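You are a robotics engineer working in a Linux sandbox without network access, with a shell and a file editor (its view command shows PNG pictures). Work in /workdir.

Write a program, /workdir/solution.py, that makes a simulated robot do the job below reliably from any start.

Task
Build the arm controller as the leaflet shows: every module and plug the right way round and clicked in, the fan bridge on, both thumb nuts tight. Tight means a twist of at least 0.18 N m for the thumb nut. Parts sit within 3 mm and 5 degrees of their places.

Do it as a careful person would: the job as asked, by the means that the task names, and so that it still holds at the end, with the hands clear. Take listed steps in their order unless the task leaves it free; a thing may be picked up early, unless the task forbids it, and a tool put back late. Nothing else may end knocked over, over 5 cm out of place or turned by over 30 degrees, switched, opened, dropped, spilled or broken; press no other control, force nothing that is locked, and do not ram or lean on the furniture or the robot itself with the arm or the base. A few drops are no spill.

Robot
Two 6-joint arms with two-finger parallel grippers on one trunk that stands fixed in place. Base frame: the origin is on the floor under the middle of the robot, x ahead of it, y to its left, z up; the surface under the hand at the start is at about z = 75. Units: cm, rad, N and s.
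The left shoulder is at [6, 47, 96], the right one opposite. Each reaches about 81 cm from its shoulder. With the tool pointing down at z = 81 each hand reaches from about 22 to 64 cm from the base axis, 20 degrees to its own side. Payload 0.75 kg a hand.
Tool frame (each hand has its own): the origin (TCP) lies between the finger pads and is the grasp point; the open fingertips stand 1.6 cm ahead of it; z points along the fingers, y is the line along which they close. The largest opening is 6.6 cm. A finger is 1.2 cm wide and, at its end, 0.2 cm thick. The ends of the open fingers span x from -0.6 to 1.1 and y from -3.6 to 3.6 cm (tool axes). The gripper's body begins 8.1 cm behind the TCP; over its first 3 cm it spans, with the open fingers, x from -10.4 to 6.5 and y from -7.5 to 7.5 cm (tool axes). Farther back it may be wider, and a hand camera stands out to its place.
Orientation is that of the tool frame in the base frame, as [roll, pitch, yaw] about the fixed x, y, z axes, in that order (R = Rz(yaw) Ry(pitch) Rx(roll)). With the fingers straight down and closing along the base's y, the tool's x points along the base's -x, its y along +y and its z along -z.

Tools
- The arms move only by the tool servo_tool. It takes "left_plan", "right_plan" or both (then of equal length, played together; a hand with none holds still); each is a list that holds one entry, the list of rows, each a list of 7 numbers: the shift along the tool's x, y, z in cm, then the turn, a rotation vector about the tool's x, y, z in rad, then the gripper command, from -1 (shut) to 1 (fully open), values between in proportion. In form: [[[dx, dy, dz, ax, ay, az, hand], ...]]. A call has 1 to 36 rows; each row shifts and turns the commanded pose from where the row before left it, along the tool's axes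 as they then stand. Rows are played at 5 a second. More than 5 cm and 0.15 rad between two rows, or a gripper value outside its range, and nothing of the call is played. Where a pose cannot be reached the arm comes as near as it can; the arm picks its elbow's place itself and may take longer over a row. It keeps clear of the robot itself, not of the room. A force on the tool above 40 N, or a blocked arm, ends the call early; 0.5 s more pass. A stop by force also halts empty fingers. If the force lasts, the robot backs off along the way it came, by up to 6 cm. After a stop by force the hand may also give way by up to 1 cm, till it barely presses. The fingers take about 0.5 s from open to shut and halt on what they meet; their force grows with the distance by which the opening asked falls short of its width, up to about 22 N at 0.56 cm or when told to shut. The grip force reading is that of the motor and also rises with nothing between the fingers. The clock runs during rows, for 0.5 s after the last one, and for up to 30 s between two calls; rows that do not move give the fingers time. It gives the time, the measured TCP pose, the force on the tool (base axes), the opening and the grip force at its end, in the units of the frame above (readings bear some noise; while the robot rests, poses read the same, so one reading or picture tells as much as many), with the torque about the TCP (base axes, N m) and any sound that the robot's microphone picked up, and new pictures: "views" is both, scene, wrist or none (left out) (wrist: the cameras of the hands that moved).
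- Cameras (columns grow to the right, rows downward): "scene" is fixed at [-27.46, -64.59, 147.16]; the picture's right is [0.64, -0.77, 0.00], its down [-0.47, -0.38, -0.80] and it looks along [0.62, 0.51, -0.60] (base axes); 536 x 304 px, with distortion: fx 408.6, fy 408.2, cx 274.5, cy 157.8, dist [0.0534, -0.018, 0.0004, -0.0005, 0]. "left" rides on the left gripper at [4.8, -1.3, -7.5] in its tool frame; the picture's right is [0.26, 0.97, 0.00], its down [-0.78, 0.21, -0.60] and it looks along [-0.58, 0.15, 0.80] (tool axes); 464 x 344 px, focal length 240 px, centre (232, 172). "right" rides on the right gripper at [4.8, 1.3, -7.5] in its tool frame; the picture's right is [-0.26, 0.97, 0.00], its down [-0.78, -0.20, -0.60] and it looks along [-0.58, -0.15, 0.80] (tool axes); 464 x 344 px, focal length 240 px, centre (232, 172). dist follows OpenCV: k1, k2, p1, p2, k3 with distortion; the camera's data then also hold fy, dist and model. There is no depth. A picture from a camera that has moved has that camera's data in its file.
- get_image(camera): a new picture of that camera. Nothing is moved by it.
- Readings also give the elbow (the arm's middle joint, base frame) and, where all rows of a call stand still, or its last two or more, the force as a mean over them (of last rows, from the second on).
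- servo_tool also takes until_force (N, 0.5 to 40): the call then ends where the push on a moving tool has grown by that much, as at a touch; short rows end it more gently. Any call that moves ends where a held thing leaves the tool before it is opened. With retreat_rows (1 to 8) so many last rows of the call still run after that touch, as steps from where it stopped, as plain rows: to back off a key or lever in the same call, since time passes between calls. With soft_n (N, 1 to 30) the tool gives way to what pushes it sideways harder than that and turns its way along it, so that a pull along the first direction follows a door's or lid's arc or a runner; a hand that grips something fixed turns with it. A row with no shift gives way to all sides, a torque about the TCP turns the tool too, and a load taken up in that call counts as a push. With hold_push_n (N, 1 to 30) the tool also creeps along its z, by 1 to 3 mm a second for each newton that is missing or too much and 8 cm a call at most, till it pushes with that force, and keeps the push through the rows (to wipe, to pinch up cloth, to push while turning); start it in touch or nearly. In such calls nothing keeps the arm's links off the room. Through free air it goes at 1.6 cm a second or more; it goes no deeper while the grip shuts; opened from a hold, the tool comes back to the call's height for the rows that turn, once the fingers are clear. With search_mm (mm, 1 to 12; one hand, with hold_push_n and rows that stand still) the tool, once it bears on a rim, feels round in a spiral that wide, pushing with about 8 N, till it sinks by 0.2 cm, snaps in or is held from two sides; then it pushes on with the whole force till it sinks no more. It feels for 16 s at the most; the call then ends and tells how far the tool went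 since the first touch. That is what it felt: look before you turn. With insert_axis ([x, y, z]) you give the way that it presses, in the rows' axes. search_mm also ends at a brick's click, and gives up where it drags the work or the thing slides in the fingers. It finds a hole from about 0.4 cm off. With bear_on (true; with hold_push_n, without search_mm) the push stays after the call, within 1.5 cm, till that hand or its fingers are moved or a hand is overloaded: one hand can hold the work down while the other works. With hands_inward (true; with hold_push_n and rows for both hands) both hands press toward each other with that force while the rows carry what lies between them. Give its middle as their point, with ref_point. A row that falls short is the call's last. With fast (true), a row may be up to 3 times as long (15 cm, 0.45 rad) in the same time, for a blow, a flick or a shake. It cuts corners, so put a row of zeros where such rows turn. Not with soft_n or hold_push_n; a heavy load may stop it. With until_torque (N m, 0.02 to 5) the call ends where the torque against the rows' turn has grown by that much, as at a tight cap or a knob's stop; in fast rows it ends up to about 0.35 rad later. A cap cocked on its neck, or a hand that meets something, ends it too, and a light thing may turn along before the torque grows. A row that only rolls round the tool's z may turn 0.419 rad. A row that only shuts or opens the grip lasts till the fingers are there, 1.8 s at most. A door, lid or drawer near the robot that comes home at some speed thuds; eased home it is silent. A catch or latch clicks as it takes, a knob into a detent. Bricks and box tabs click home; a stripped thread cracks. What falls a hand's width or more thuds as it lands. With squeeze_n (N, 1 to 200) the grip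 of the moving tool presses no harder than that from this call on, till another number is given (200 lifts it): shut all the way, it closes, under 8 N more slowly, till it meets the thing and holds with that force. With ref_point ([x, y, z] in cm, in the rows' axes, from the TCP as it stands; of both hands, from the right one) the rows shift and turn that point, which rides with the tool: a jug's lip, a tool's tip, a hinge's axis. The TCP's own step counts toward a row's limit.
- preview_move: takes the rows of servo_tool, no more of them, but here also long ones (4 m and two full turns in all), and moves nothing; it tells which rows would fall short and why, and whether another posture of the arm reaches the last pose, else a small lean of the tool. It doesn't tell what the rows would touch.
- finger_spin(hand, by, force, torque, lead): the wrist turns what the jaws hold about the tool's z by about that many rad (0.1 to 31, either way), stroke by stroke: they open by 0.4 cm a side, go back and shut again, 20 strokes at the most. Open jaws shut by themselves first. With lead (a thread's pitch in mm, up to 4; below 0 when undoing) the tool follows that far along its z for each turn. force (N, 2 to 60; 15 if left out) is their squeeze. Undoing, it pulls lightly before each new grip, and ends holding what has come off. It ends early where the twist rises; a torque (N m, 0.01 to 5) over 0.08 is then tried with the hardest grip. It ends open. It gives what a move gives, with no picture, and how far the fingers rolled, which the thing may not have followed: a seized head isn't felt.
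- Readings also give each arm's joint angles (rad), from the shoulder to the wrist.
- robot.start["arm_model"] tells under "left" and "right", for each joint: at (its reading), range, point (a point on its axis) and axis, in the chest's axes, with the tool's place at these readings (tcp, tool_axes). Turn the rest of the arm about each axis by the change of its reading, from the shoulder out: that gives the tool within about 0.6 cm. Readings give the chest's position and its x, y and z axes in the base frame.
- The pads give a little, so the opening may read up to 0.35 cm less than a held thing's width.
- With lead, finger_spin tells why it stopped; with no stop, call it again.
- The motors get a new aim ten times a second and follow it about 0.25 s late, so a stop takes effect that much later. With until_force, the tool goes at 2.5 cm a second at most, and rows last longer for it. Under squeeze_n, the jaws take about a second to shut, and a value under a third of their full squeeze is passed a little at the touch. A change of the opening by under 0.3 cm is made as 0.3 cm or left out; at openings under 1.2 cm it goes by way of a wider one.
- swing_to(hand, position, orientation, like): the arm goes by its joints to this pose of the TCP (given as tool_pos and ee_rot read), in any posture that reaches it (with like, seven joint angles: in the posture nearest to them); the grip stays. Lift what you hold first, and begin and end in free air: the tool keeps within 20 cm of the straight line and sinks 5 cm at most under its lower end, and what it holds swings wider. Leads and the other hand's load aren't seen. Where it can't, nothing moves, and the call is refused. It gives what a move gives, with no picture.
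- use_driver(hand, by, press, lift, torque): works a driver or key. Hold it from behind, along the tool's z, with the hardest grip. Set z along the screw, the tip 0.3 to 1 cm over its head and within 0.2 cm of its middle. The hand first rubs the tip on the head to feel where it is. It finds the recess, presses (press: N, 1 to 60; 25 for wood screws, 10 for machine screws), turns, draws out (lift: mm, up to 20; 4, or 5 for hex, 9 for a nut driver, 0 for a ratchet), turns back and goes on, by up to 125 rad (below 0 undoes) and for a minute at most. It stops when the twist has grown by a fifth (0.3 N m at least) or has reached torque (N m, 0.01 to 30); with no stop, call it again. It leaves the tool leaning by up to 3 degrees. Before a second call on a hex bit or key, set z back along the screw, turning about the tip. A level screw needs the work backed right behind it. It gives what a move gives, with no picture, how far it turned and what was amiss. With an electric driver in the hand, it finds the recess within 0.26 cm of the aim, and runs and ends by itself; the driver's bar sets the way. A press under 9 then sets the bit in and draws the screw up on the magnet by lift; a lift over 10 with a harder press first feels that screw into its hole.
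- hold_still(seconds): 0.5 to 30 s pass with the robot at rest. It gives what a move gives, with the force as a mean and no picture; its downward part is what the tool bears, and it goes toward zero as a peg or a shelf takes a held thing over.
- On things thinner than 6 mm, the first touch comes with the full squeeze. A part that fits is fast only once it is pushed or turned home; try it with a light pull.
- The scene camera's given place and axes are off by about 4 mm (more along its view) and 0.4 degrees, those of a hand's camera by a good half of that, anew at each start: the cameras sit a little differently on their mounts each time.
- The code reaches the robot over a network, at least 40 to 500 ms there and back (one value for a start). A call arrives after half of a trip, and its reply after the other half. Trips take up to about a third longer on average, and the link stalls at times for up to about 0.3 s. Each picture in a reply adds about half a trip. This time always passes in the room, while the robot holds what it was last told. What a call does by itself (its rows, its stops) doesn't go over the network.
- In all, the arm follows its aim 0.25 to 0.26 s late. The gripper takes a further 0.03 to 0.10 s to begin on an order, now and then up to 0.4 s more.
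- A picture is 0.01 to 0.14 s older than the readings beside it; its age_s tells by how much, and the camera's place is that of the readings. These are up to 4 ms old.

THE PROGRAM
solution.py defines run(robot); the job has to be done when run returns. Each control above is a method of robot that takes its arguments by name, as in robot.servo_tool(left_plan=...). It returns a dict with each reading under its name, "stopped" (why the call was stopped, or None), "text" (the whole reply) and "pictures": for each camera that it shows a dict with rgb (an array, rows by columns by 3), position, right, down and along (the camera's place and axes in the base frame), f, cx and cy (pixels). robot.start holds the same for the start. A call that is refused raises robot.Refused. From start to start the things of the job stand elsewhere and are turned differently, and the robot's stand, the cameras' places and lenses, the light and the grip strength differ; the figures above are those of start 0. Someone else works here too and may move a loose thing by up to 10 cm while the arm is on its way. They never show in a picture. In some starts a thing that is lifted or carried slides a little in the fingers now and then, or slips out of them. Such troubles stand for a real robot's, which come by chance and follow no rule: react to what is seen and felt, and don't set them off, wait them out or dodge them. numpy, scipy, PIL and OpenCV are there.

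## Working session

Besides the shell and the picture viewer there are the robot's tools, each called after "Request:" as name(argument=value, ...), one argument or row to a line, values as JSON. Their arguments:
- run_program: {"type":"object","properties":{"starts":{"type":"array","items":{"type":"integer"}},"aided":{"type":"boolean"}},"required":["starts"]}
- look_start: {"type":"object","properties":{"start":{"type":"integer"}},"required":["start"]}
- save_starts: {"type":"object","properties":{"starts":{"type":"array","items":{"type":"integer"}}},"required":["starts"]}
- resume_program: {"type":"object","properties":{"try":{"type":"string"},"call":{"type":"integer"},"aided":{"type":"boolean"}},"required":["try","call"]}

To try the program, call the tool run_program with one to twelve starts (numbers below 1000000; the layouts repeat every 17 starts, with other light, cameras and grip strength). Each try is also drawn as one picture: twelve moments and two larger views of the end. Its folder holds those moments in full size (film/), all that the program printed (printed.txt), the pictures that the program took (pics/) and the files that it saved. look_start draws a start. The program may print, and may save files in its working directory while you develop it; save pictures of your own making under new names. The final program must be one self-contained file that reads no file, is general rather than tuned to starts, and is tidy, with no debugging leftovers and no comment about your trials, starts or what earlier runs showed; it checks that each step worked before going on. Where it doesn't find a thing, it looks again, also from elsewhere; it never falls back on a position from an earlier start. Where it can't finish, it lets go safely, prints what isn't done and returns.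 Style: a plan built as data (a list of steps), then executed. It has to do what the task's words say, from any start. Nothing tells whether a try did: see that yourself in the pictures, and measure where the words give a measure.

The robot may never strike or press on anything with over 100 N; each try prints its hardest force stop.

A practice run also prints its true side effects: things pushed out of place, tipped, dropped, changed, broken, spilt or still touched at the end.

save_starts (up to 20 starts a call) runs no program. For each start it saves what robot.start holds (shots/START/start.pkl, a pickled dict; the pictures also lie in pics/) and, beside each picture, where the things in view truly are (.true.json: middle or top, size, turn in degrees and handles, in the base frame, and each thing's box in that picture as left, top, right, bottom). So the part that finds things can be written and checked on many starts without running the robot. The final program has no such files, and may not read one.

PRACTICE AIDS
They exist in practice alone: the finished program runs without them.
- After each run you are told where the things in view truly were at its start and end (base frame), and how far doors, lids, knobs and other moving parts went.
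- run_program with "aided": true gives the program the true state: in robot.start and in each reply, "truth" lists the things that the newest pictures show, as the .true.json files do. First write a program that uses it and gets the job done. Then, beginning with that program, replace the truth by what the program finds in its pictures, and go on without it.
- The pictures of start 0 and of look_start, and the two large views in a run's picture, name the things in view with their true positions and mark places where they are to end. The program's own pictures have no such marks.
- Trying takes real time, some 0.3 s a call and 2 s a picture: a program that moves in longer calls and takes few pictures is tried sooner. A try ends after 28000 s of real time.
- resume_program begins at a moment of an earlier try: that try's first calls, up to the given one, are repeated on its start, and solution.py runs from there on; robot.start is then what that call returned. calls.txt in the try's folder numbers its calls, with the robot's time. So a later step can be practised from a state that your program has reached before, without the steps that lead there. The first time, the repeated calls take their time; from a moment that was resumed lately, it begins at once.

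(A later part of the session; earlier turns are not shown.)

View /workdir/v/a.png

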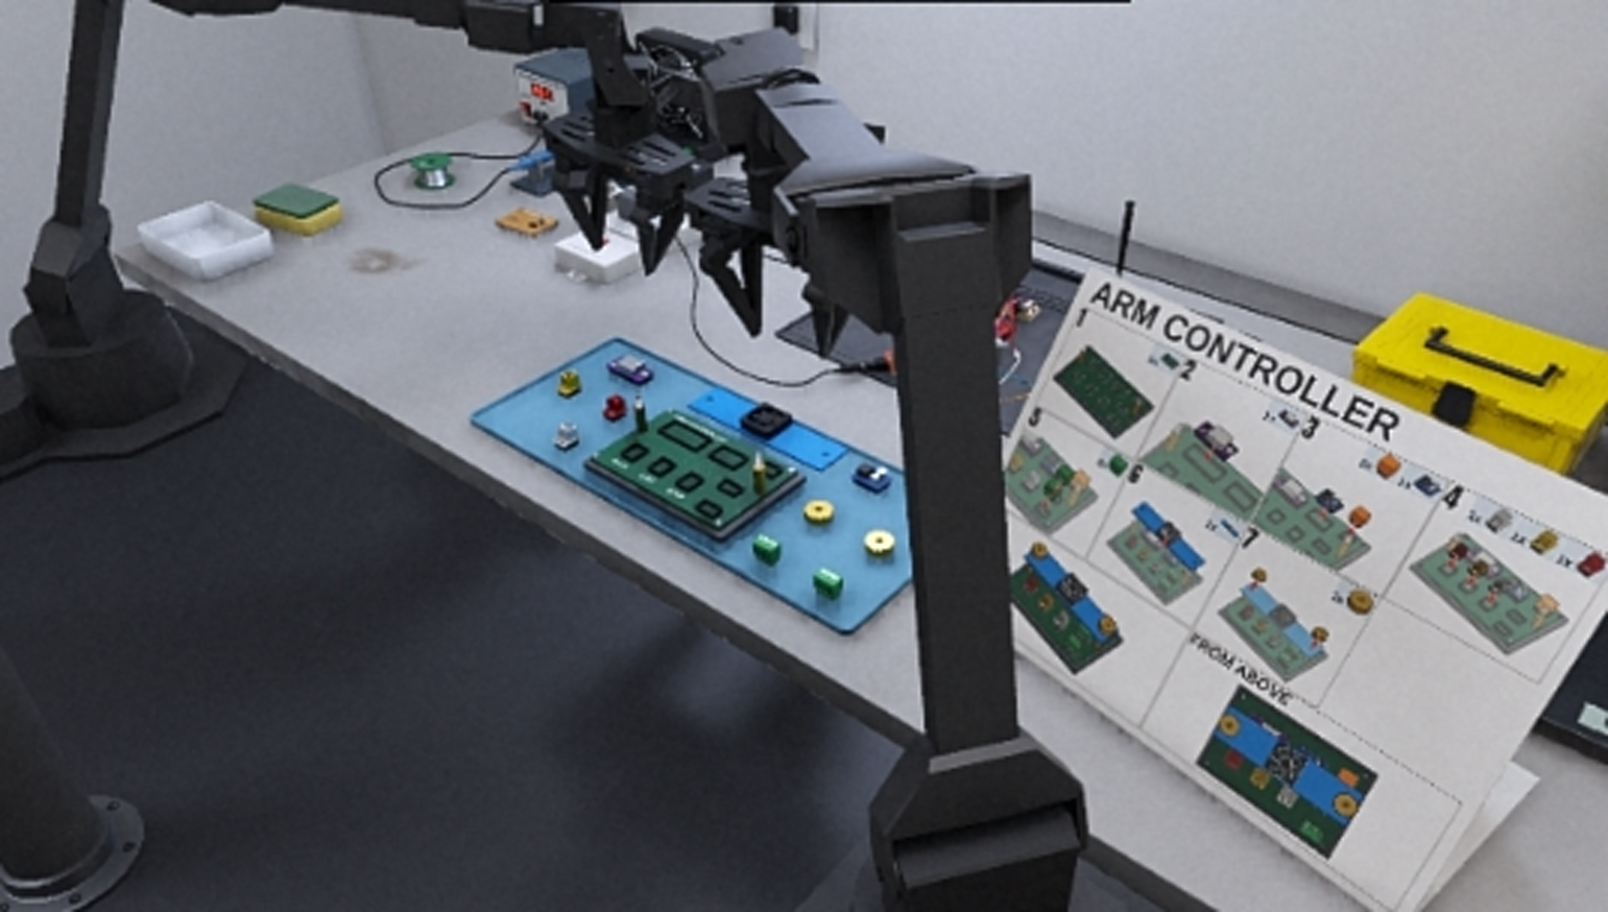

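View /workdir/v/b.png

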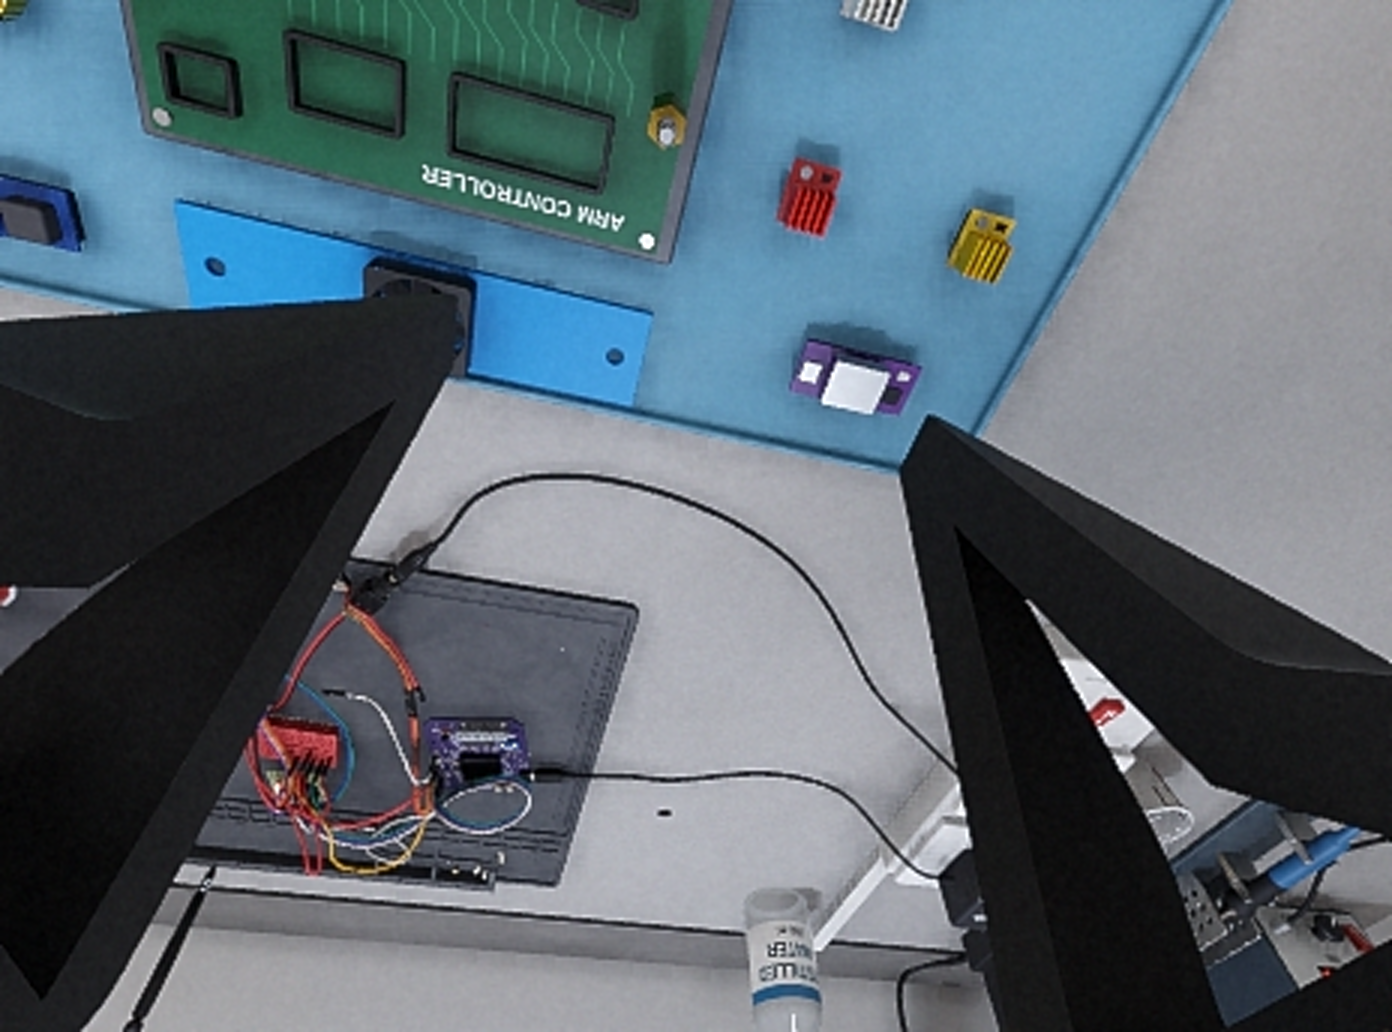

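View /workdir/v/c.png

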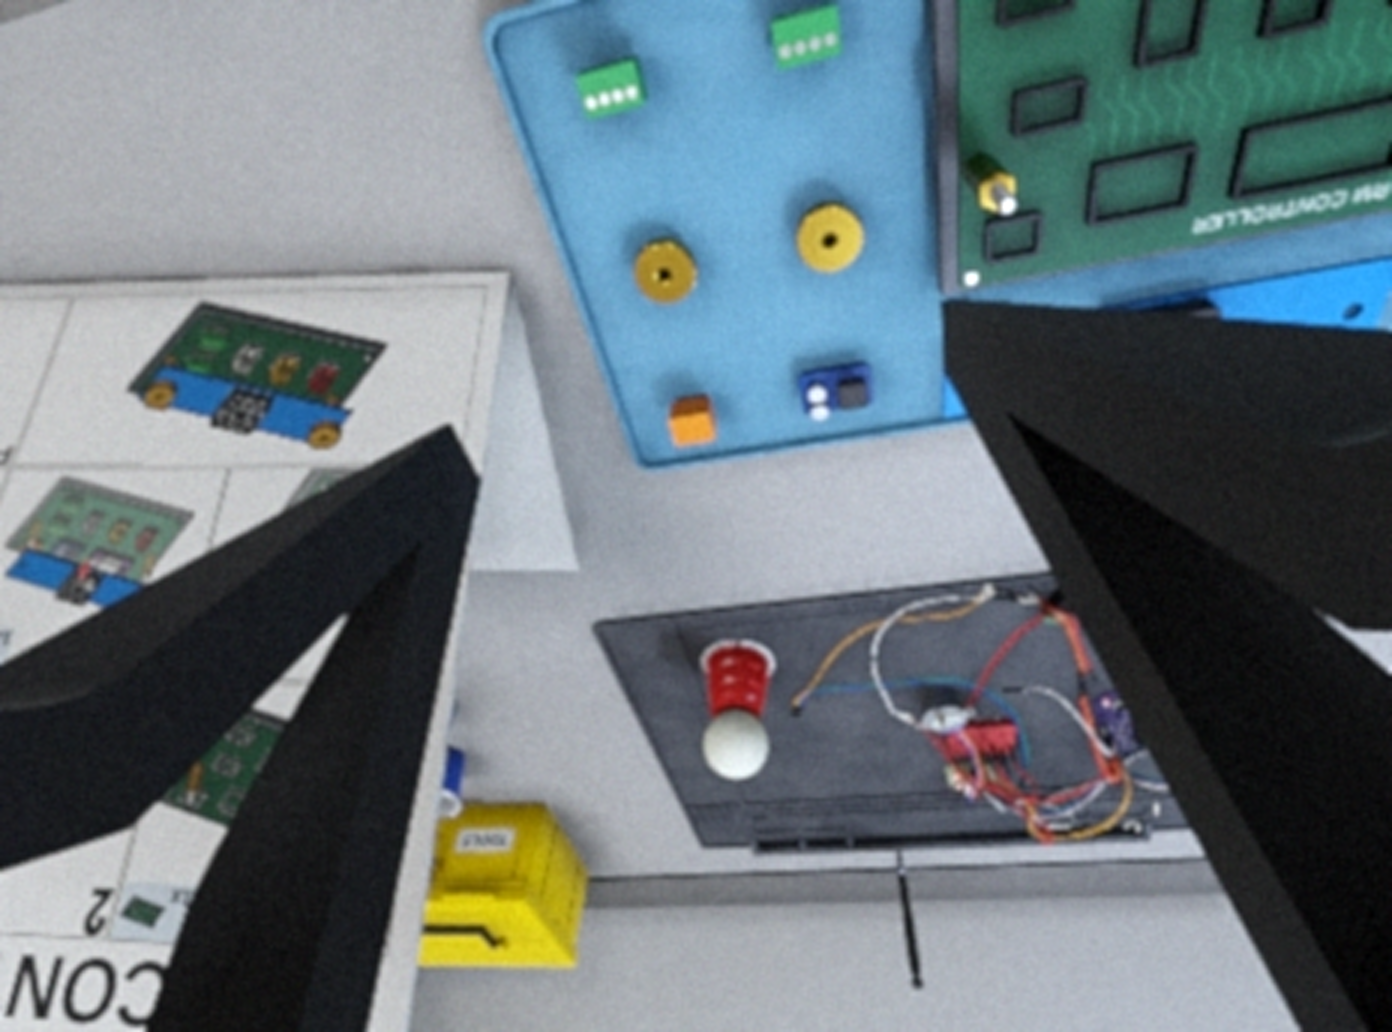

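```bash
cd /workdir; python3 - <<'E'
import cv2,numpy as np
for name,rng in (('m1',range(0,9)),('m2',range(9,17))):
    ims=[cv2.imread(f'shots/{s}/pics/000_scene.png') for s in rng]
    for i,s in zip(ims,rng): cv2.putText(i,str(s),(5,20),0,0.7,(0,0,255),2)
    print([i.shape for i in ims])
    ims=[cv2.resize(i,(536,304)) for i in ims]
    while len(ims)<9: ims.append(ims[0]*0)
    cv2.imwrite(f'v/{name}.png',np.vstack([np.hstack(ims[i*3:i*3+3]) for i in range(3)]))
E
```

```text
[(304, 536, 3), (304, 536, 3), (304, 536, 3), (304, 536, 3), (304, 536, 3), (304, 536, 3), (304, 536, 3), (304, 536, 3), (304, 536, 3)]
[(304, 536, 3), (304, 536, 3), (304, 536, 3), (304, 536, 3), (304, 536, 3), (304, 536, 3), (304, 536, 3), (304, 536, 3)]
```

View /workdir/v/m1.png

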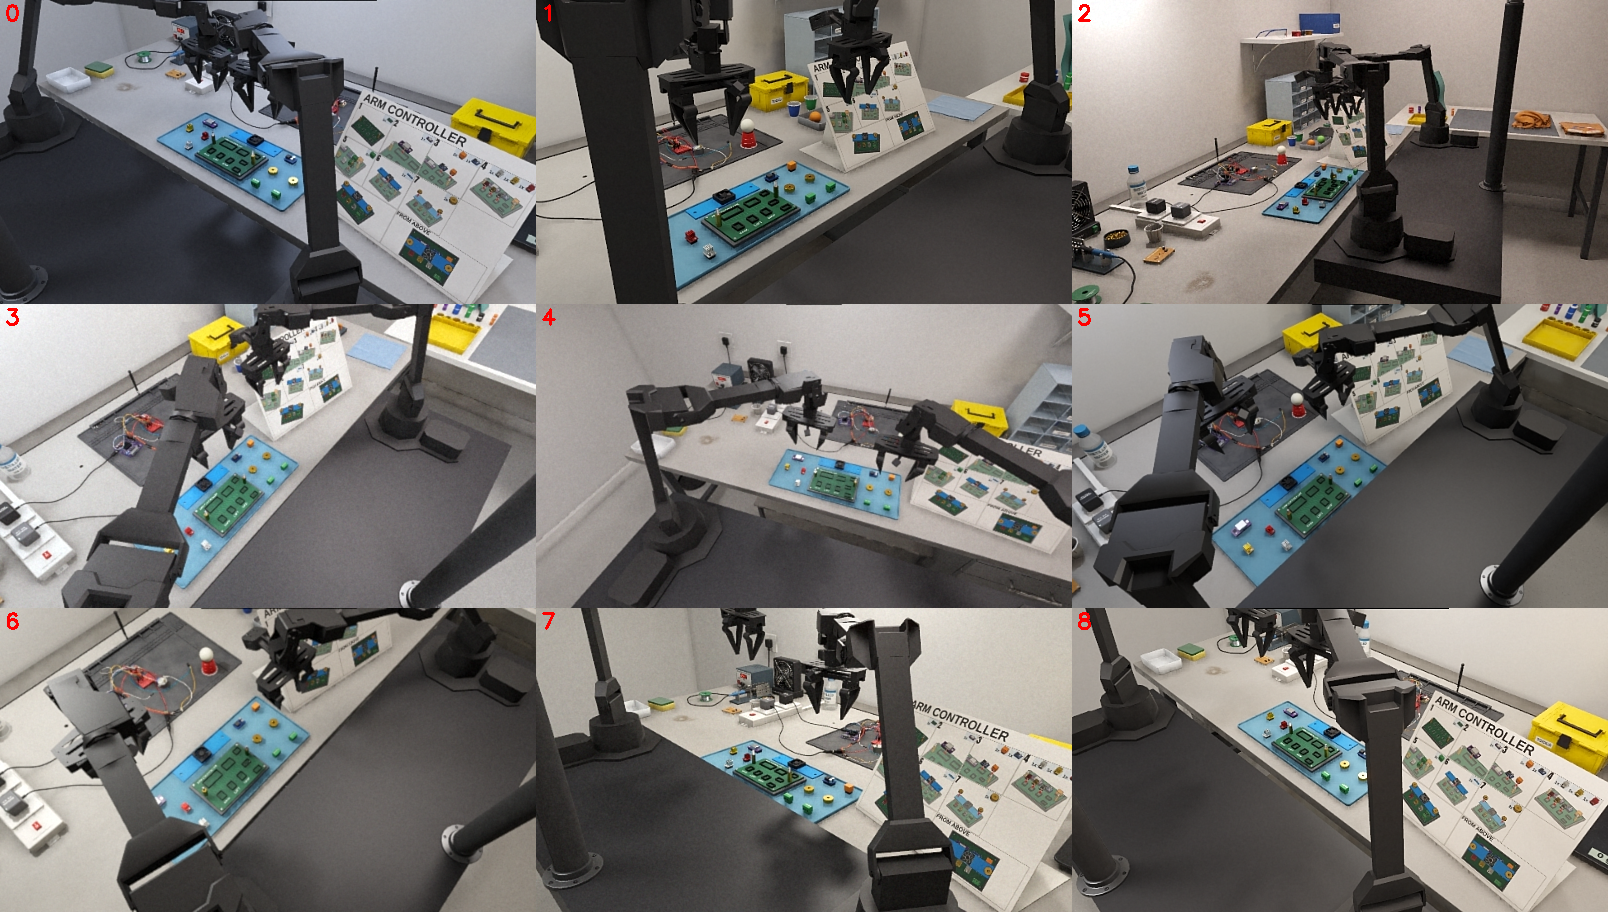

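View /workdir/v/m2.png

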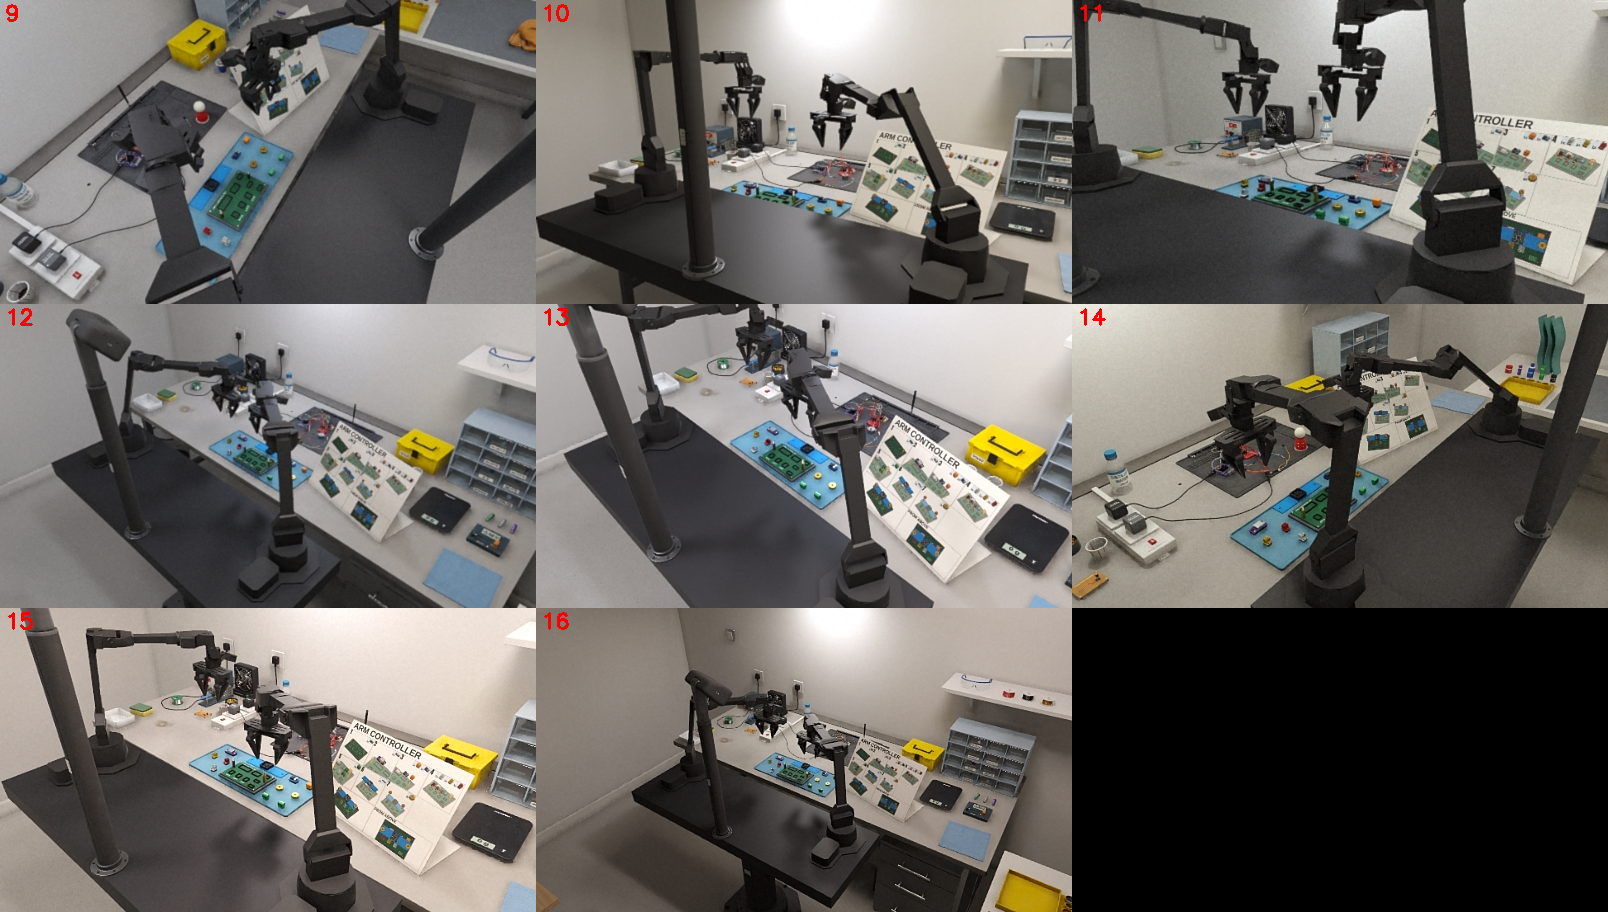

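```bash
cd /workdir; python3 - <<'E'
import cv2,numpy as np,pickle
for c in ('left','right'):
    ims=[cv2.imread(f'shots/{s}/pics/000_{c}.png') for s in range(16)]
    for s,i in enumerate(ims): cv2.putText(i,str(s),(5,20),0,0.7,(0,0,255),2)
    print([i.shape for i in ims])
    ims=[cv2.resize(i,(464,344))[:230] for i in ims]
    cv2.imwrite(f'v/m_{c}.png',np.vstack([np.hstack(ims[i*4:i*4+4]) for i in range(4)]))
for s in range(17):
    d=pickle.load(open(f'shots/{s}/start.pkl','rb'))
    from scipy.spatial.transform import Rotation as R
    print(s,d['left_tool_pos'],d['right_tool_pos'],d['chest position'],d['arm_model']['left']['point'][1],d['arm_model']['right']['point'][1],d['left_ee_rot'])
    for h in ('left','right'):
        p=d['pictures'][h]; Rm=R.from_euler('xyz',d[h+'_ee_rot']).as_matrix()
        print('    ',p['f'],p['cx'],p['cy'],np.round(Rm.T@(p['position']-d[h+'_tool_pos']),2),np.round(Rm.T@p['along'],3),np.round(Rm.T@p['right'],3),[k for k in p if k not in('f','cx','cy','rgb','position','right','down','along')])
E
```

```text
[(344, 464, 3), (344, 464, 3), (344, 464, 3), (344, 464, 3), (344, 464, 3), (344, 464, 3), (344, 464, 3), (344, 464, 3), (344, 464, 3), (344, 464, 3), (344, 464, 3), (344, 464, 3), (344, 464, 3), (344, 464, 3), (344, 464, 3), (344, 464, 3)]
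[(344, 464, 3), (344, 464, 3), (344, 464, 3), (344, 464, 3), (344, 464, 3), (344, 464, 3), (344, 464, 3), (344, 464, 3), (344, 464, 3), (344, 464, 3), (344, 464, 3), (344, 464, 3), (344, 464, 3), (344, 464, 3), (344, 464, 3), (344, 464, 3)]
0 [39.37, 13.47, 96.86] [33.44, -10.91, 99.87] [-0.01, -0.01, 95.99] [6.0, 47.0, 0.0] [6.0, -47.0, 0.0] [3.129, -0.012, 3.136]
     239.7 232.0 172.0 [ 4.77 -1.2  -7.52] [-0.577  0.151  0.803] [0.255 0.967 0.001] ['age_s']
     239.7 232.0 172.0 [ 4.78  1.28 -7.49] [-0.577 -0.155  0.802] [-0.257  0.966  0.001] ['age_s']
1 [36.08, 21.03, 101.89] [27.96, -6.86, 104.57] [0.01, 0.0, 95.99] [6.0, 47.0, 0.0] [6.0, -47.0, 0.0] [3.129, -0.011, 3.138]
     239.7 232.0 172.0 [ 4.74 -1.23 -7.52] [-0.576  0.152  0.803] [0.256 0.967 0.001] ['age_s']
     239.7 232.0 172.0 [ 4.75  1.26 -7.5 ] [-0.577 -0.153  0.802] [-0.256  0.967  0.   ] ['age_s']
2 [31.16, 16.66, 108.57] [32.97, -12.29, 102.56] [0.01, -0.02, 95.98] [6.0, 47.0, 0.0] [6.0, -47.0, 0.0] [3.131, -0.012, 3.14]
     239.7 232.0 172.0 [ 4.73 -1.3  -7.53] [-0.578  0.153  0.802] [ 0.256  0.967 -0.   ] ['age_s']
     239.7 232.0 172.0 [ 4.74  1.23 -7.48] [-0.577 -0.152  0.803] [-0.256  0.967 -0.   ] ['age_s']
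3 [27.09, 10.14, 108.5] [37.16, -18.96, 101.7] [-0.01, 0.01, 96.01] [6.0, 47.0, 0.0] [6.0, -47.0, 0.0] [3.128, -0.007, 3.137]
     239.7 232.0 172.0 [ 4.73 -1.32 -7.55] [-0.576  0.153  0.803] [ 0.256  0.967 -0.   ] ['age_s']
     239.7 232.0 172.0 [ 4.75  1.25 -7.51] [-0.577 -0.153  0.802] [-0.256  0.967  0.   ] ['age_s']
4 [37.35, 18.62, 100.41] [34.43, -7.24, 99.42] [0.01, 0.0, 95.99] [6.0, 47.0, 0.0] [6.0, -47.0, 0.0] [3.131, -0.012, 3.138]
     239.7 232.0 172.0 [ 4.82 -1.22 -7.52] [-0.577  0.151  0.803] [ 0.253  0.967 -0.   ] ['age_s']
     239.7 232.0 172.0 [ 4.77  1.25 -7.51] [-0.577 -0.154  0.802] [-0.258  0.966 -0.   ] ['age_s']
5 [35.04, 22.73, 107.7] [34.62, -6.22, 96.84] [0.01, 0.02, 95.99] [6.0, 47.0, 0.0] [6.0, -47.0, 0.0] [3.133, -0.013, 3.14]
     239.7 232.0 172.0 [ 4.82 -1.29 -7.52] [-0.578  0.152  0.801] [0.255 0.967 0.001] ['age_s']
     239.7 232.0 172.0 [ 4.78  1.2  -7.51] [-0.577 -0.152  0.802] [-0.255  0.967 -0.001] ['age_s']
6 [37.04, 38.92, 106.84] [28.66, 2.4, 96.74] [0.0, 0.0, 96.01] [6.0, 47.0, 0.0] [6.0, -47.0, 0.0] [3.138, -0.012, 3.14]
     239.7 232.0 172.0 [ 4.71 -1.3  -7.53] [-0.576  0.154  0.803] [ 0.255  0.967 -0.002] ['age_s']
     239.7 232.0 172.0 [ 4.75  1.25 -7.51] [-0.577 -0.151  0.803] [-0.258  0.966 -0.003] ['age_s']
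7 [33.73, 24.71, 109.17] [34.77, -5.8, 100.32] [-0.01, -0.0, 96.01] [6.0, 47.0, 0.0] [6.0, -47.0, 0.0] [3.131, -0.012, 3.138]
     239.7 232.0 172.0 [ 4.78 -1.22 -7.52] [-0.577  0.153  0.802] [ 0.256  0.967 -0.   ] ['age_s']
     239.7 232.0 172.0 [ 4.78  1.29 -7.55] [-0.576 -0.152  0.803] [-0.256  0.967 -0.   ] ['age_s']
8 [30.37, 18.2, 107.33] [27.39, -9.14, 108.56] [-0.01, 0.01, 95.97] [6.0, 47.0, 0.0] [6.0, -47.0, 0.0] [3.13, -0.009, 3.14]
     239.7 232.0 172.0 [ 4.74 -1.29 -7.53] [-0.578  0.152  0.802] [0.256 0.967 0.002] ['age_s']
     239.7 232.0 172.0 [ 4.73  1.29 -7.53] [-0.577 -0.154  0.802] [-0.256  0.967  0.002] ['age_s']
9 [34.58, 23.52, 106.66] [33.99, -9.21, 101.85] [0.01, -0.01, 96.02] [6.0, 47.0, 0.0] [6.0, -47.0, 0.0] [3.13, -0.01, 3.14]
     239.7 232.0 172.0 [ 4.8  -1.28 -7.53] [-0.576  0.153  0.803] [ 0.256  0.967 -0.   ] ['age_s']
     239.7 232.0 172.0 [ 4.77  1.24 -7.54] [-0.576 -0.153  0.803] [-0.255  0.967  0.001] ['age_s']
10 [39.76, 37.51, 105.0] [35.18, -2.08, 99.76] [0.02, 0.01, 96.0] [6.0, 47.0, 0.0] [6.0, -47.0, 0.0] [3.138, -0.014, -3.142]
     239.7 232.0 172.0 [ 4.79 -1.2  -7.55] [-0.577  0.154  0.802] [ 0.255  0.967 -0.002] ['age_s']
     239.7 232.0 172.0 [ 4.76  1.32 -7.54] [-0.576 -0.153  0.803] [-0.258  0.966 -0.001] ['age_s']
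11 [37.33, 24.82, 99.65] [33.16, -11.94, 102.47] [0.01, -0.01, 96.01] [6.0, 47.0, 0.0] [6.0, -47.0, 0.0] [3.135, -0.01, 3.14]
     239.7 232.0 172.0 [ 4.76 -1.22 -7.56] [-0.576  0.152  0.803] [ 0.255  0.967 -0.   ] ['age_s']
     239.7 232.0 172.0 [ 4.77  1.31 -7.52] [-0.577 -0.154  0.802] [-0.257  0.966  0.001] ['age_s']
12 [37.88, 17.4, 99.81] [33.85, -9.8, 102.86] [0.0, 0.0, 96.0] [6.0, 47.0, 0.0] [6.0, -47.0, 0.0] [3.131, -0.012, 3.138]
     239.7 232.0 172.0 [ 4.79 -1.31 -7.54] [-0.576  0.154  0.803] [ 0.256  0.967 -0.001] ['age_s']
     239.7 232.0 172.0 [ 4.78  1.28 -7.49] [-0.578 -0.153  0.802] [-0.256  0.967 -0.   ] ['age_s']
13 [33.91, 24.4, 109.57] [28.53, -4.1, 104.71] [-0.0, 0.01, 96.0] [6.0, 47.0, 0.0] [6.0, -47.0, 0.0] [3.135, -0.013, 3.138]
     239.7 232.0 172.0 [ 4.79 -1.22 -7.54] [-0.578  0.154  0.801] [ 0.256  0.967 -0.001] ['age_s']
     239.7 232.0 172.0 [ 4.76  1.27 -7.57] [-0.577 -0.153  0.802] [-0.256  0.967 -0.001] ['age_s']
14 [35.43, 41.15, 101.34] [35.16, 1.18, 96.67] [0.0, 0.01, 96.01] [6.0, 47.0, 0.0] [6.0, -47.0, 0.0] [3.138, -0.014, 3.141]
     239.7 232.0 172.0 [ 4.92 -1.28 -7.45] [-0.577  0.151  0.803] [0.255 0.967 0.002] ['age_s']
     239.7 232.0 172.0 [ 4.78  1.26 -7.51] [-0.575 -0.153  0.804] [-0.257  0.966  0.   ] ['age_s']
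15 [39.74, 28.36, 102.95] [27.4, -8.72, 96.91] [0.01, -0.01, 96.0] [6.0, 47.0, 0.0] [6.0, -47.0, 0.0] [3.133, -0.014, 3.138]
     239.7 232.0 172.0 [ 4.84 -1.24 -7.56] [-0.578  0.152  0.802] [0.256 0.967 0.001] ['age_s']
     239.7 232.0 172.0 [ 4.79  1.28 -7.53] [-0.578 -0.153  0.802] [-0.256  0.967  0.001] ['age_s']
16 [32.19, 14.52, 105.55] [32.7, -13.18, 102.42] [0.02, -0.02, 96.0] [6.0, 47.0, 0.0] [6.0, -47.0, 0.0] [3.129, -0.011, 3.138]
     239.7 232.0 172.0 [ 4.73 -1.23 -7.51] [-0.579  0.154  0.8  ] [0.257 0.966 0.001] ['age_s']
     239.7 232.0 172.0 [ 4.75  1.28 -7.55] [-0.579 -0.151  0.801] [-0.255  0.967 -0.002] ['age_s']
```

View /workdir/v/m_left.png

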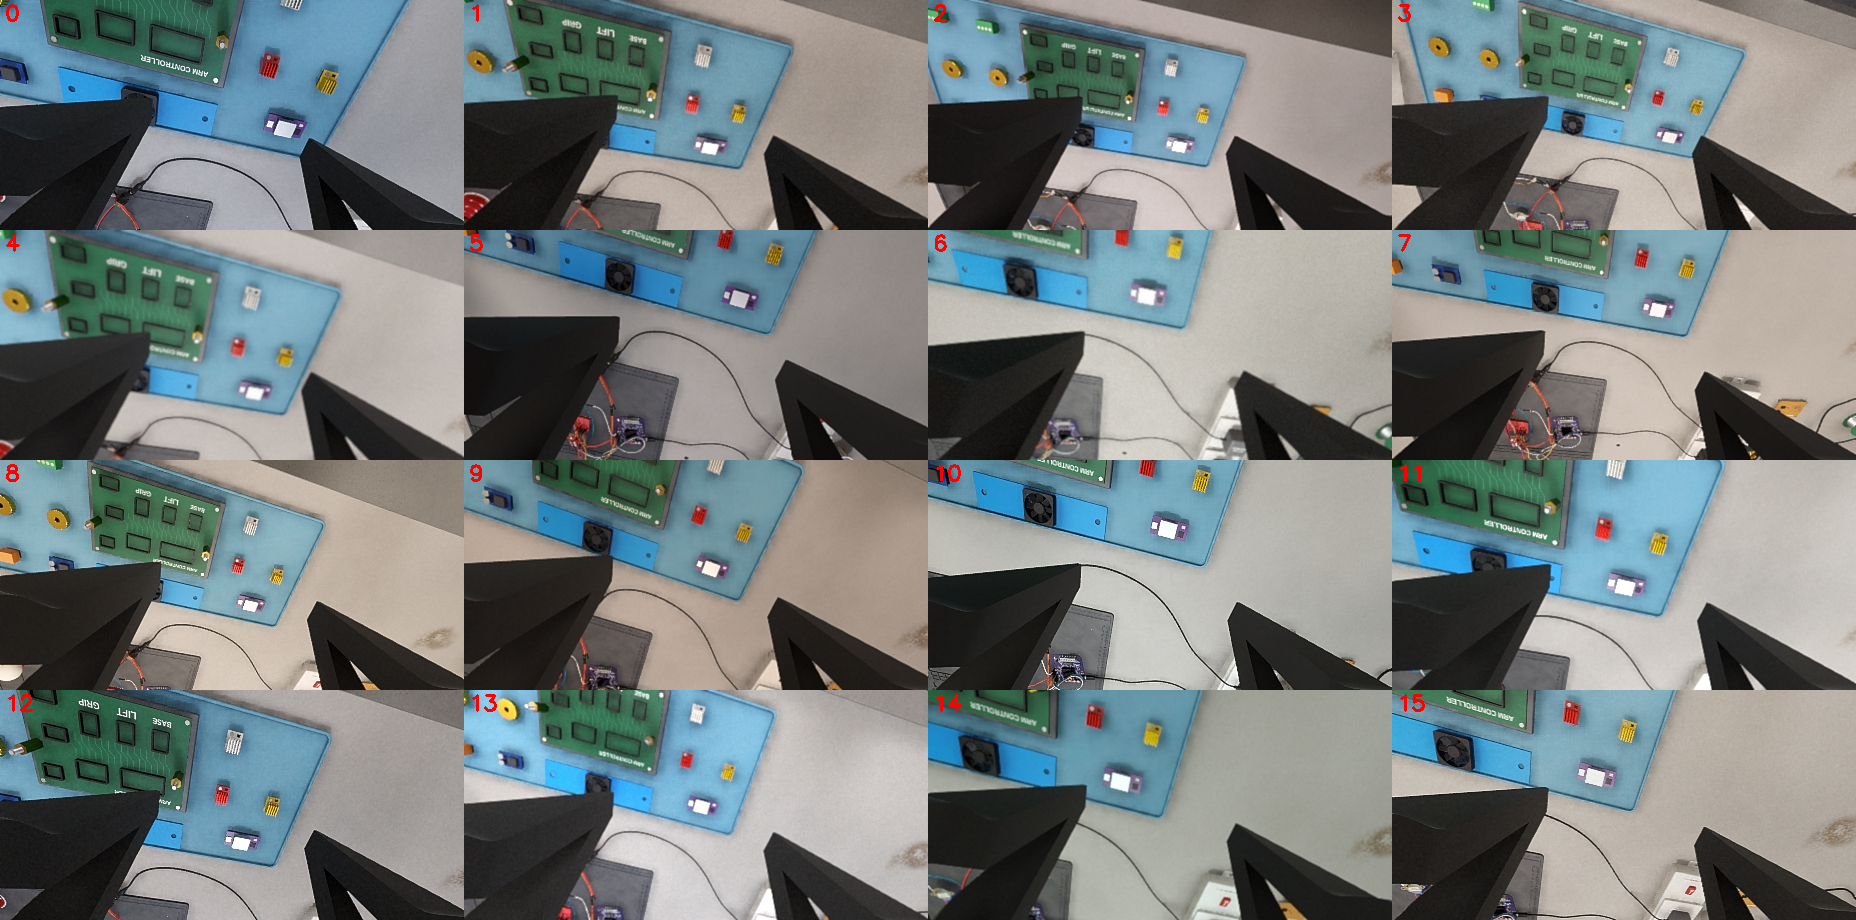

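View /workdir/v/m_right.png

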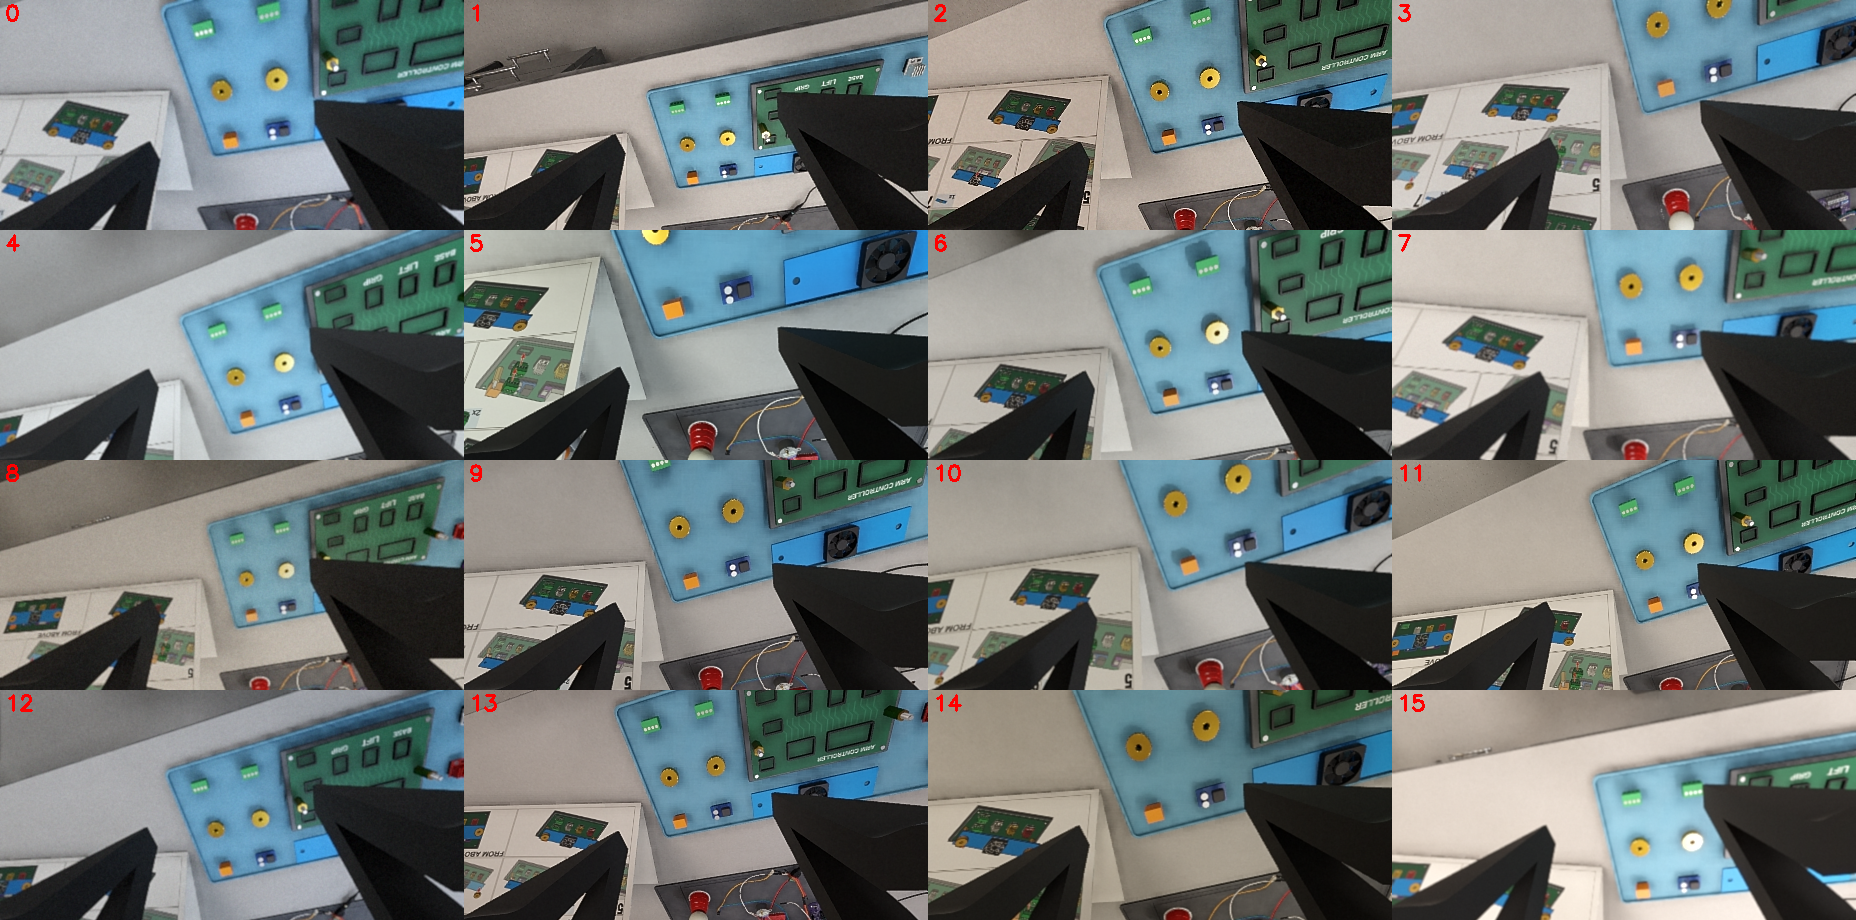

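```bash
cd /workdir; cat > solution.py <<'E'
import numpy as np, pickle, os, sys
from scipy.spatial.transform import Rotation as Rot
DOWN=np.array([[-1,0,0],[0,1,0],[0,0,-1.]])
def pose(r,h): return np.array(r[h+'_tool_pos'],float), Rot.from_euler('xyz',r[h+'_ee_rot']).as_matrix()
class Arm:
    def __init__(s,robot,h):
        s.r=robot; s.h=h; s.p,s.R=pose(robot.start,h); s.g=1.0; s.last=robot.start
    def go(s,p,R,g=None,views='none',step=3.0,still=2,**kw):
        if g is not None: s.g=g
        p=np.array(p,float)
        rv=Rot.from_matrix(s.R.T@R).as_rotvec()
        n=int(max(1,np.ceil(np.linalg.norm(p-s.p)/step),np.ceil(np.linalg.norm(rv)/0.12)))
        rows=[]; Rc=s.R
        for i in range(n):
            rows.append([*map(float,Rc.T@(p-s.p)/n),*map(float,rv/n),s.g]); Rc=Rc@Rot.from_rotvec(rv/n).as_matrix()
        rows+=[[0,0,0,0,0,0,s.g]]*still
        r=getattr(s.r,'servo_tool')(**{s.h+'_plan':[rows]},views=views,**kw)
        s.p,s.R=p,R; s.last=r
        q,Q=pose(r,s.h)
        print(s.h,'cmd',np.round(p,2),'err',np.round(q-p,2),np.round(np.degrees(Rot.from_matrix(Q@R.T).as_rotvec()),2),'F',r[s.h+'_ft_force'],r['stopped'],r['time_s'])
        return r
def ori(yaw=0,pitch=0,roll=0):
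    return Rot.from_euler('xyz',[roll,-pitch,yaw],degrees=True).as_matrix()@DOWN
def run(robot):
    print(os.getcwd(),sys.version,os.listdir('.'),[a for a in dir(robot) if not a.startswith('_')])
    L,Rr=Arm(robot,'left'),Arm(robot,'right')
    log=[]
    def shot(a,p,R,name,**kw):
        r=a.go(p,R,views='wrist',**kw); log.append((name,a.h,r)); return r
    r=shot(Rr,[27,-25,108],ori(-20,15),'leaf0'); print(r['text']); print(r.keys()); print(r.get('truth'))
    shot(Rr,[26,-32,104],ori(-12,25),'leaf1')
    shot(Rr,[30,-32,100],ori(-12,25),'leaf2')
    shot(Rr,[33,-32,102],ori(-12,25),'leaf3')
    shot(Rr,[33,-40,102],ori(-12,25),'leaf4')
    shot(Rr,[33,-48,102],ori(-12,25),'leaf5')
    shot(Rr,[29,-48,95],ori(-12,25),'leaf6')
    shot(Rr,[29,-40,95],ori(-12,25),'leaf7')
    shot(Rr,[29,-30,95],ori(-12,25),'leaf8')
    shot(Rr,[28,-30,90],ori(-12,25),'leaf9')
    Rr.go([28,-22,105],ori())
    for i,(p,o) in enumerate([([37,5,95],ori()),([36,5,90],ori(0,-20)),([36,5,86],ori(0,-20)),([38,5,85],ori()),([38,9,84],ori()),([38,1,84],ori()),([34,5,84],ori()),([46,5,85],ori()),([46,10,85],ori()),([46,22,85],ori()),([46,23,80],ori()),([40,25.5,80],ori()),([40,18.5,80],ori()),([33.5,18.5,80],ori())]):
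        shot(L,p,o,'L%d'%i)
    L.go([33,25,100],ori())
    Rr.go([33,-12,95],ori())
    for i,p in enumerate([[33,-8.5,80],[33,-15,80],[40,-15,80],[40,-8.5,80],[47.5,-9,80],[47,-14,80]]):
        shot(Rr,p,ori(),'R%d'%i)
    Rr.go([35,-10,95],ori())
    pickle.dump(log,open('log.pkl','wb'))
E
```

```text
(no output)
```

Request:
run_program(
  starts=[0],
  aided=true,
)

```text
start 0: the program ran to its end; ended at 73 s after 34 calls; force stops 0; side effects: none; picture: runs/002_start0/film.png
truly, at the start (base frame, cm): fan bridge middle [48.2, 5.0, 76.2], turned -90.0 degrees; processor module middle [46.5, 23.0, 76.3], turned -90.0 degrees; regulator module middle [47.5, -9.0, 76.4], turned -90.0 degrees; relay middle [47.5, -16.0, 76.6], turned -90.0 degrees; driver module middle [40.0, 18.5, 76.5], turned -90.0 degrees; driver module middle [40.0, 25.5, 76.5], turned -90.0 degrees; driver module middle [33.5, 18.5, 76.5], turned -90.0 degrees; terminal plug middle [33.0, -8.5, 76.5], turned -90.0 degrees; terminal plug middle [33.0, -15.5, 76.5], turned -90.0 degrees; thumb nut middle [40.2, -8.5, 76.1], turned -90.0 degrees; thumb nut middle [40.2, -15.5, 76.1], turned -90.0 degrees; controller board middle [37.7, 5.0, 78.4], turned -90.0 degrees; antistatic work tray middle [40.5, 5.0, 75.5], turned -90.0 degrees; barrel power plug middle [62.0, 4.7, 76.1], turned -124.0 degrees; motor power cord middle [61.3, 24.2, 75.8]; barrel power jack middle [64.6, 2.9, 76.0], turned -124.0 degrees
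truly, at the end (base frame, cm): fan bridge middle [48.2, 5.0, 76.2], turned -90.0 degrees; processor module middle [46.5, 23.0, 76.3], turned -90.0 degrees; regulator module middle [48.0, -12.0, 76.4], turned -69.0 degrees; relay middle [47.7, -18.1, 76.4], turned -81.0 degrees; driver module middle [40.0, 18.5, 76.5], turned -90.0 degrees; driver module middle [40.0, 25.5, 76.5], turned -90.0 degrees; driver module middle [33.5, 18.5, 76.5], turned -90.0 degrees; terminal plug middle [33.5, -11.8, 76.5], turned -80.0 degrees; terminal plug middle [33.0, -15.5, 76.5], turned -90.0 degrees; thumb nut middle [40.2, -8.5, 76.1], turned -90.0 degrees; thumb nut middle [40.2, -15.5, 76.1], turned -90.0 degrees; controller board middle [37.7, 5.0, 78.4], turned -90.0 degrees; antistatic work tray middle [40.5, 5.0, 75.5], turned -90.0 degrees; barrel power plug middle [62.0, 4.7, 76.1], turned -124.0 degrees; taped wire joint middle [64.1, -0.4, 75.5], turned -104.0 degrees; table tennis ball middle [68.7, -18.0, 81.6], turned -90.0 degrees
09] [ 0.66 -0.06 -0.11] F [-1.4, -2.5, -1.0] None 18.7
right cmd [ 28. -30.  90.] err [0.13 0.3  0.45] [ 0.92 -0.54 -0.33] F [0.4, 0.0, 2.1] None 20.6
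right cmd [ 28. -22. 105.] err [-0.27 -0.01  0.03] [ 0.38 -0.4   0.09] F [-2.3, -1.5, -1.4] None 23.2
left cmd [37.  5. 95.] err [0.07 0.19 0.11] [-0.09  0.   -0.03] F [-4.3, 5.2, -2.4] None 25.3
left cmd [36.  5. 90.] err [0.26 0.09 0.25] [ 0.19 -0.29  0.25] F [-4.6, 4.3, 0.5] None 27.4
left cmd [36.  5. 86.] err [ 0.3  -0.06  0.67] [-0.3  -0.52  0.31] F [1.2, -0.9, 2.0] None 29.4
left cmd [38.  5. 85.] err [ 0.02  0.2  -0.94] [ 0.78  0.69 -0.1 ] F [5.1, -6.2, -1.8] None 31.4
left cmd [38.  9. 84.] err [-0.1   0.09 -0.77] [0.61 0.74 0.02] F [4.3, -5.2, -0.6] None 33.3
left cmd [38.  1. 84.] err [0.1  0.07 0.27] [-0.21 -0.11 -0.44] F [-4.6, 7.9, -0.7] None 35.3
left cmd [34.  5. 84.] err [ 0.22  0.16 -0.94] [ 1.01  0.57 -0.1 ] F [4.8, -5.4, -0.8] None 37.2
left cmd [46.  5. 85.] err [ 0.17 -0.02  0.19] [ 0.03 -0.11  0.32] F [-6.7, 7.1, -0.6] None 39.7
left cmd [46. 10. 85.] err [ 0.14  0.05 -1.14] [0.89 0.92 0.26] F [6.3, -6.8, -0.8] None 41.6
left cmd [46. 22. 85.] err [ 0.14 -0.04 -0.67] [0.38 0.97 0.2 ] F [5.1, -3.9, -1.4] None 43.8
left cmd [46. 23. 80.] err [ 0.34 -0.27  0.6 ] [-0.49 -0.4   0.03] F [0.7, -1.2, 1.1] None 45.7
left cmd [40.  25.5 80. ] err [ 0.12 -0.09 -0.44] [ 0.21  0.69 -0.21] F [4.7, -2.1, -2.1] None 47.8
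left cmd [40.  18.5 80. ] err [-0.05 -0.03  0.26] [-0.26  0.   -0.09] F [-3.7, 3.1, 0.9] None 49.9
left cmd [33.5 18.5 80. ] err [ 0.08  0.15 -0.51] [0.38 0.52 0.02] F [3.3, -3.0, -2.0] None 52.0
left cmd [ 33.  25. 100.] err [-0.04  0.19 -0.55] [ 0.38  0.69 -0.04] F [0.0, 0.2, -2.3] None 55.1
right cmd [ 33. -12.  95.] err [-0.05 -0.05  0.18] [ 0.09 -0.11  0.02] F [-1.8, -3.1, -0.3] None 57.4
right cmd [33.  -8.5 80. ] err [ 0.03 -0.12  0.35] [ 0.09 -0.11  0.02] F [-2.7, -3.7, 0.8] None 59.9
right cmd [ 33. -15.  80.] err [-0.03  0.18 -0.44] [-0.38  0.4  -0.03] F [3.2, 3.5, -2.8] None 61.9
right cmd [ 40. -15.  80.] err [-0.15  0.01  0.39] [ 0.38 -0.29  0.03] F [-3.3, -3.4, 1.0] None 64.0
right cmd [40.  -8.5 80. ] err [-0.12  0.06  0.23] [ 0.26 -0.17  0.09] F [-4.1, -3.0, 0.5] None 66.1
right cmd [47.5 -9.  80. ] err [-0.05  0.08  0.29] [ 0.32 -0.06 -0.21] F [-5.9, -5.6, 0.6] None 68.1
right cmd [ 47. -14.  80.] err [-0.24 -0.08 -1.1 ] [-0.43  1.03 -0.03] F [5.9, 4.4, -1.6] None 70.0
right cmd [ 35. -10.  95.] err [ 0.03  0.   -0.95] [-0.61  0.69  0.09] F [1.5, 2.4, -2.1] None 73.0
```

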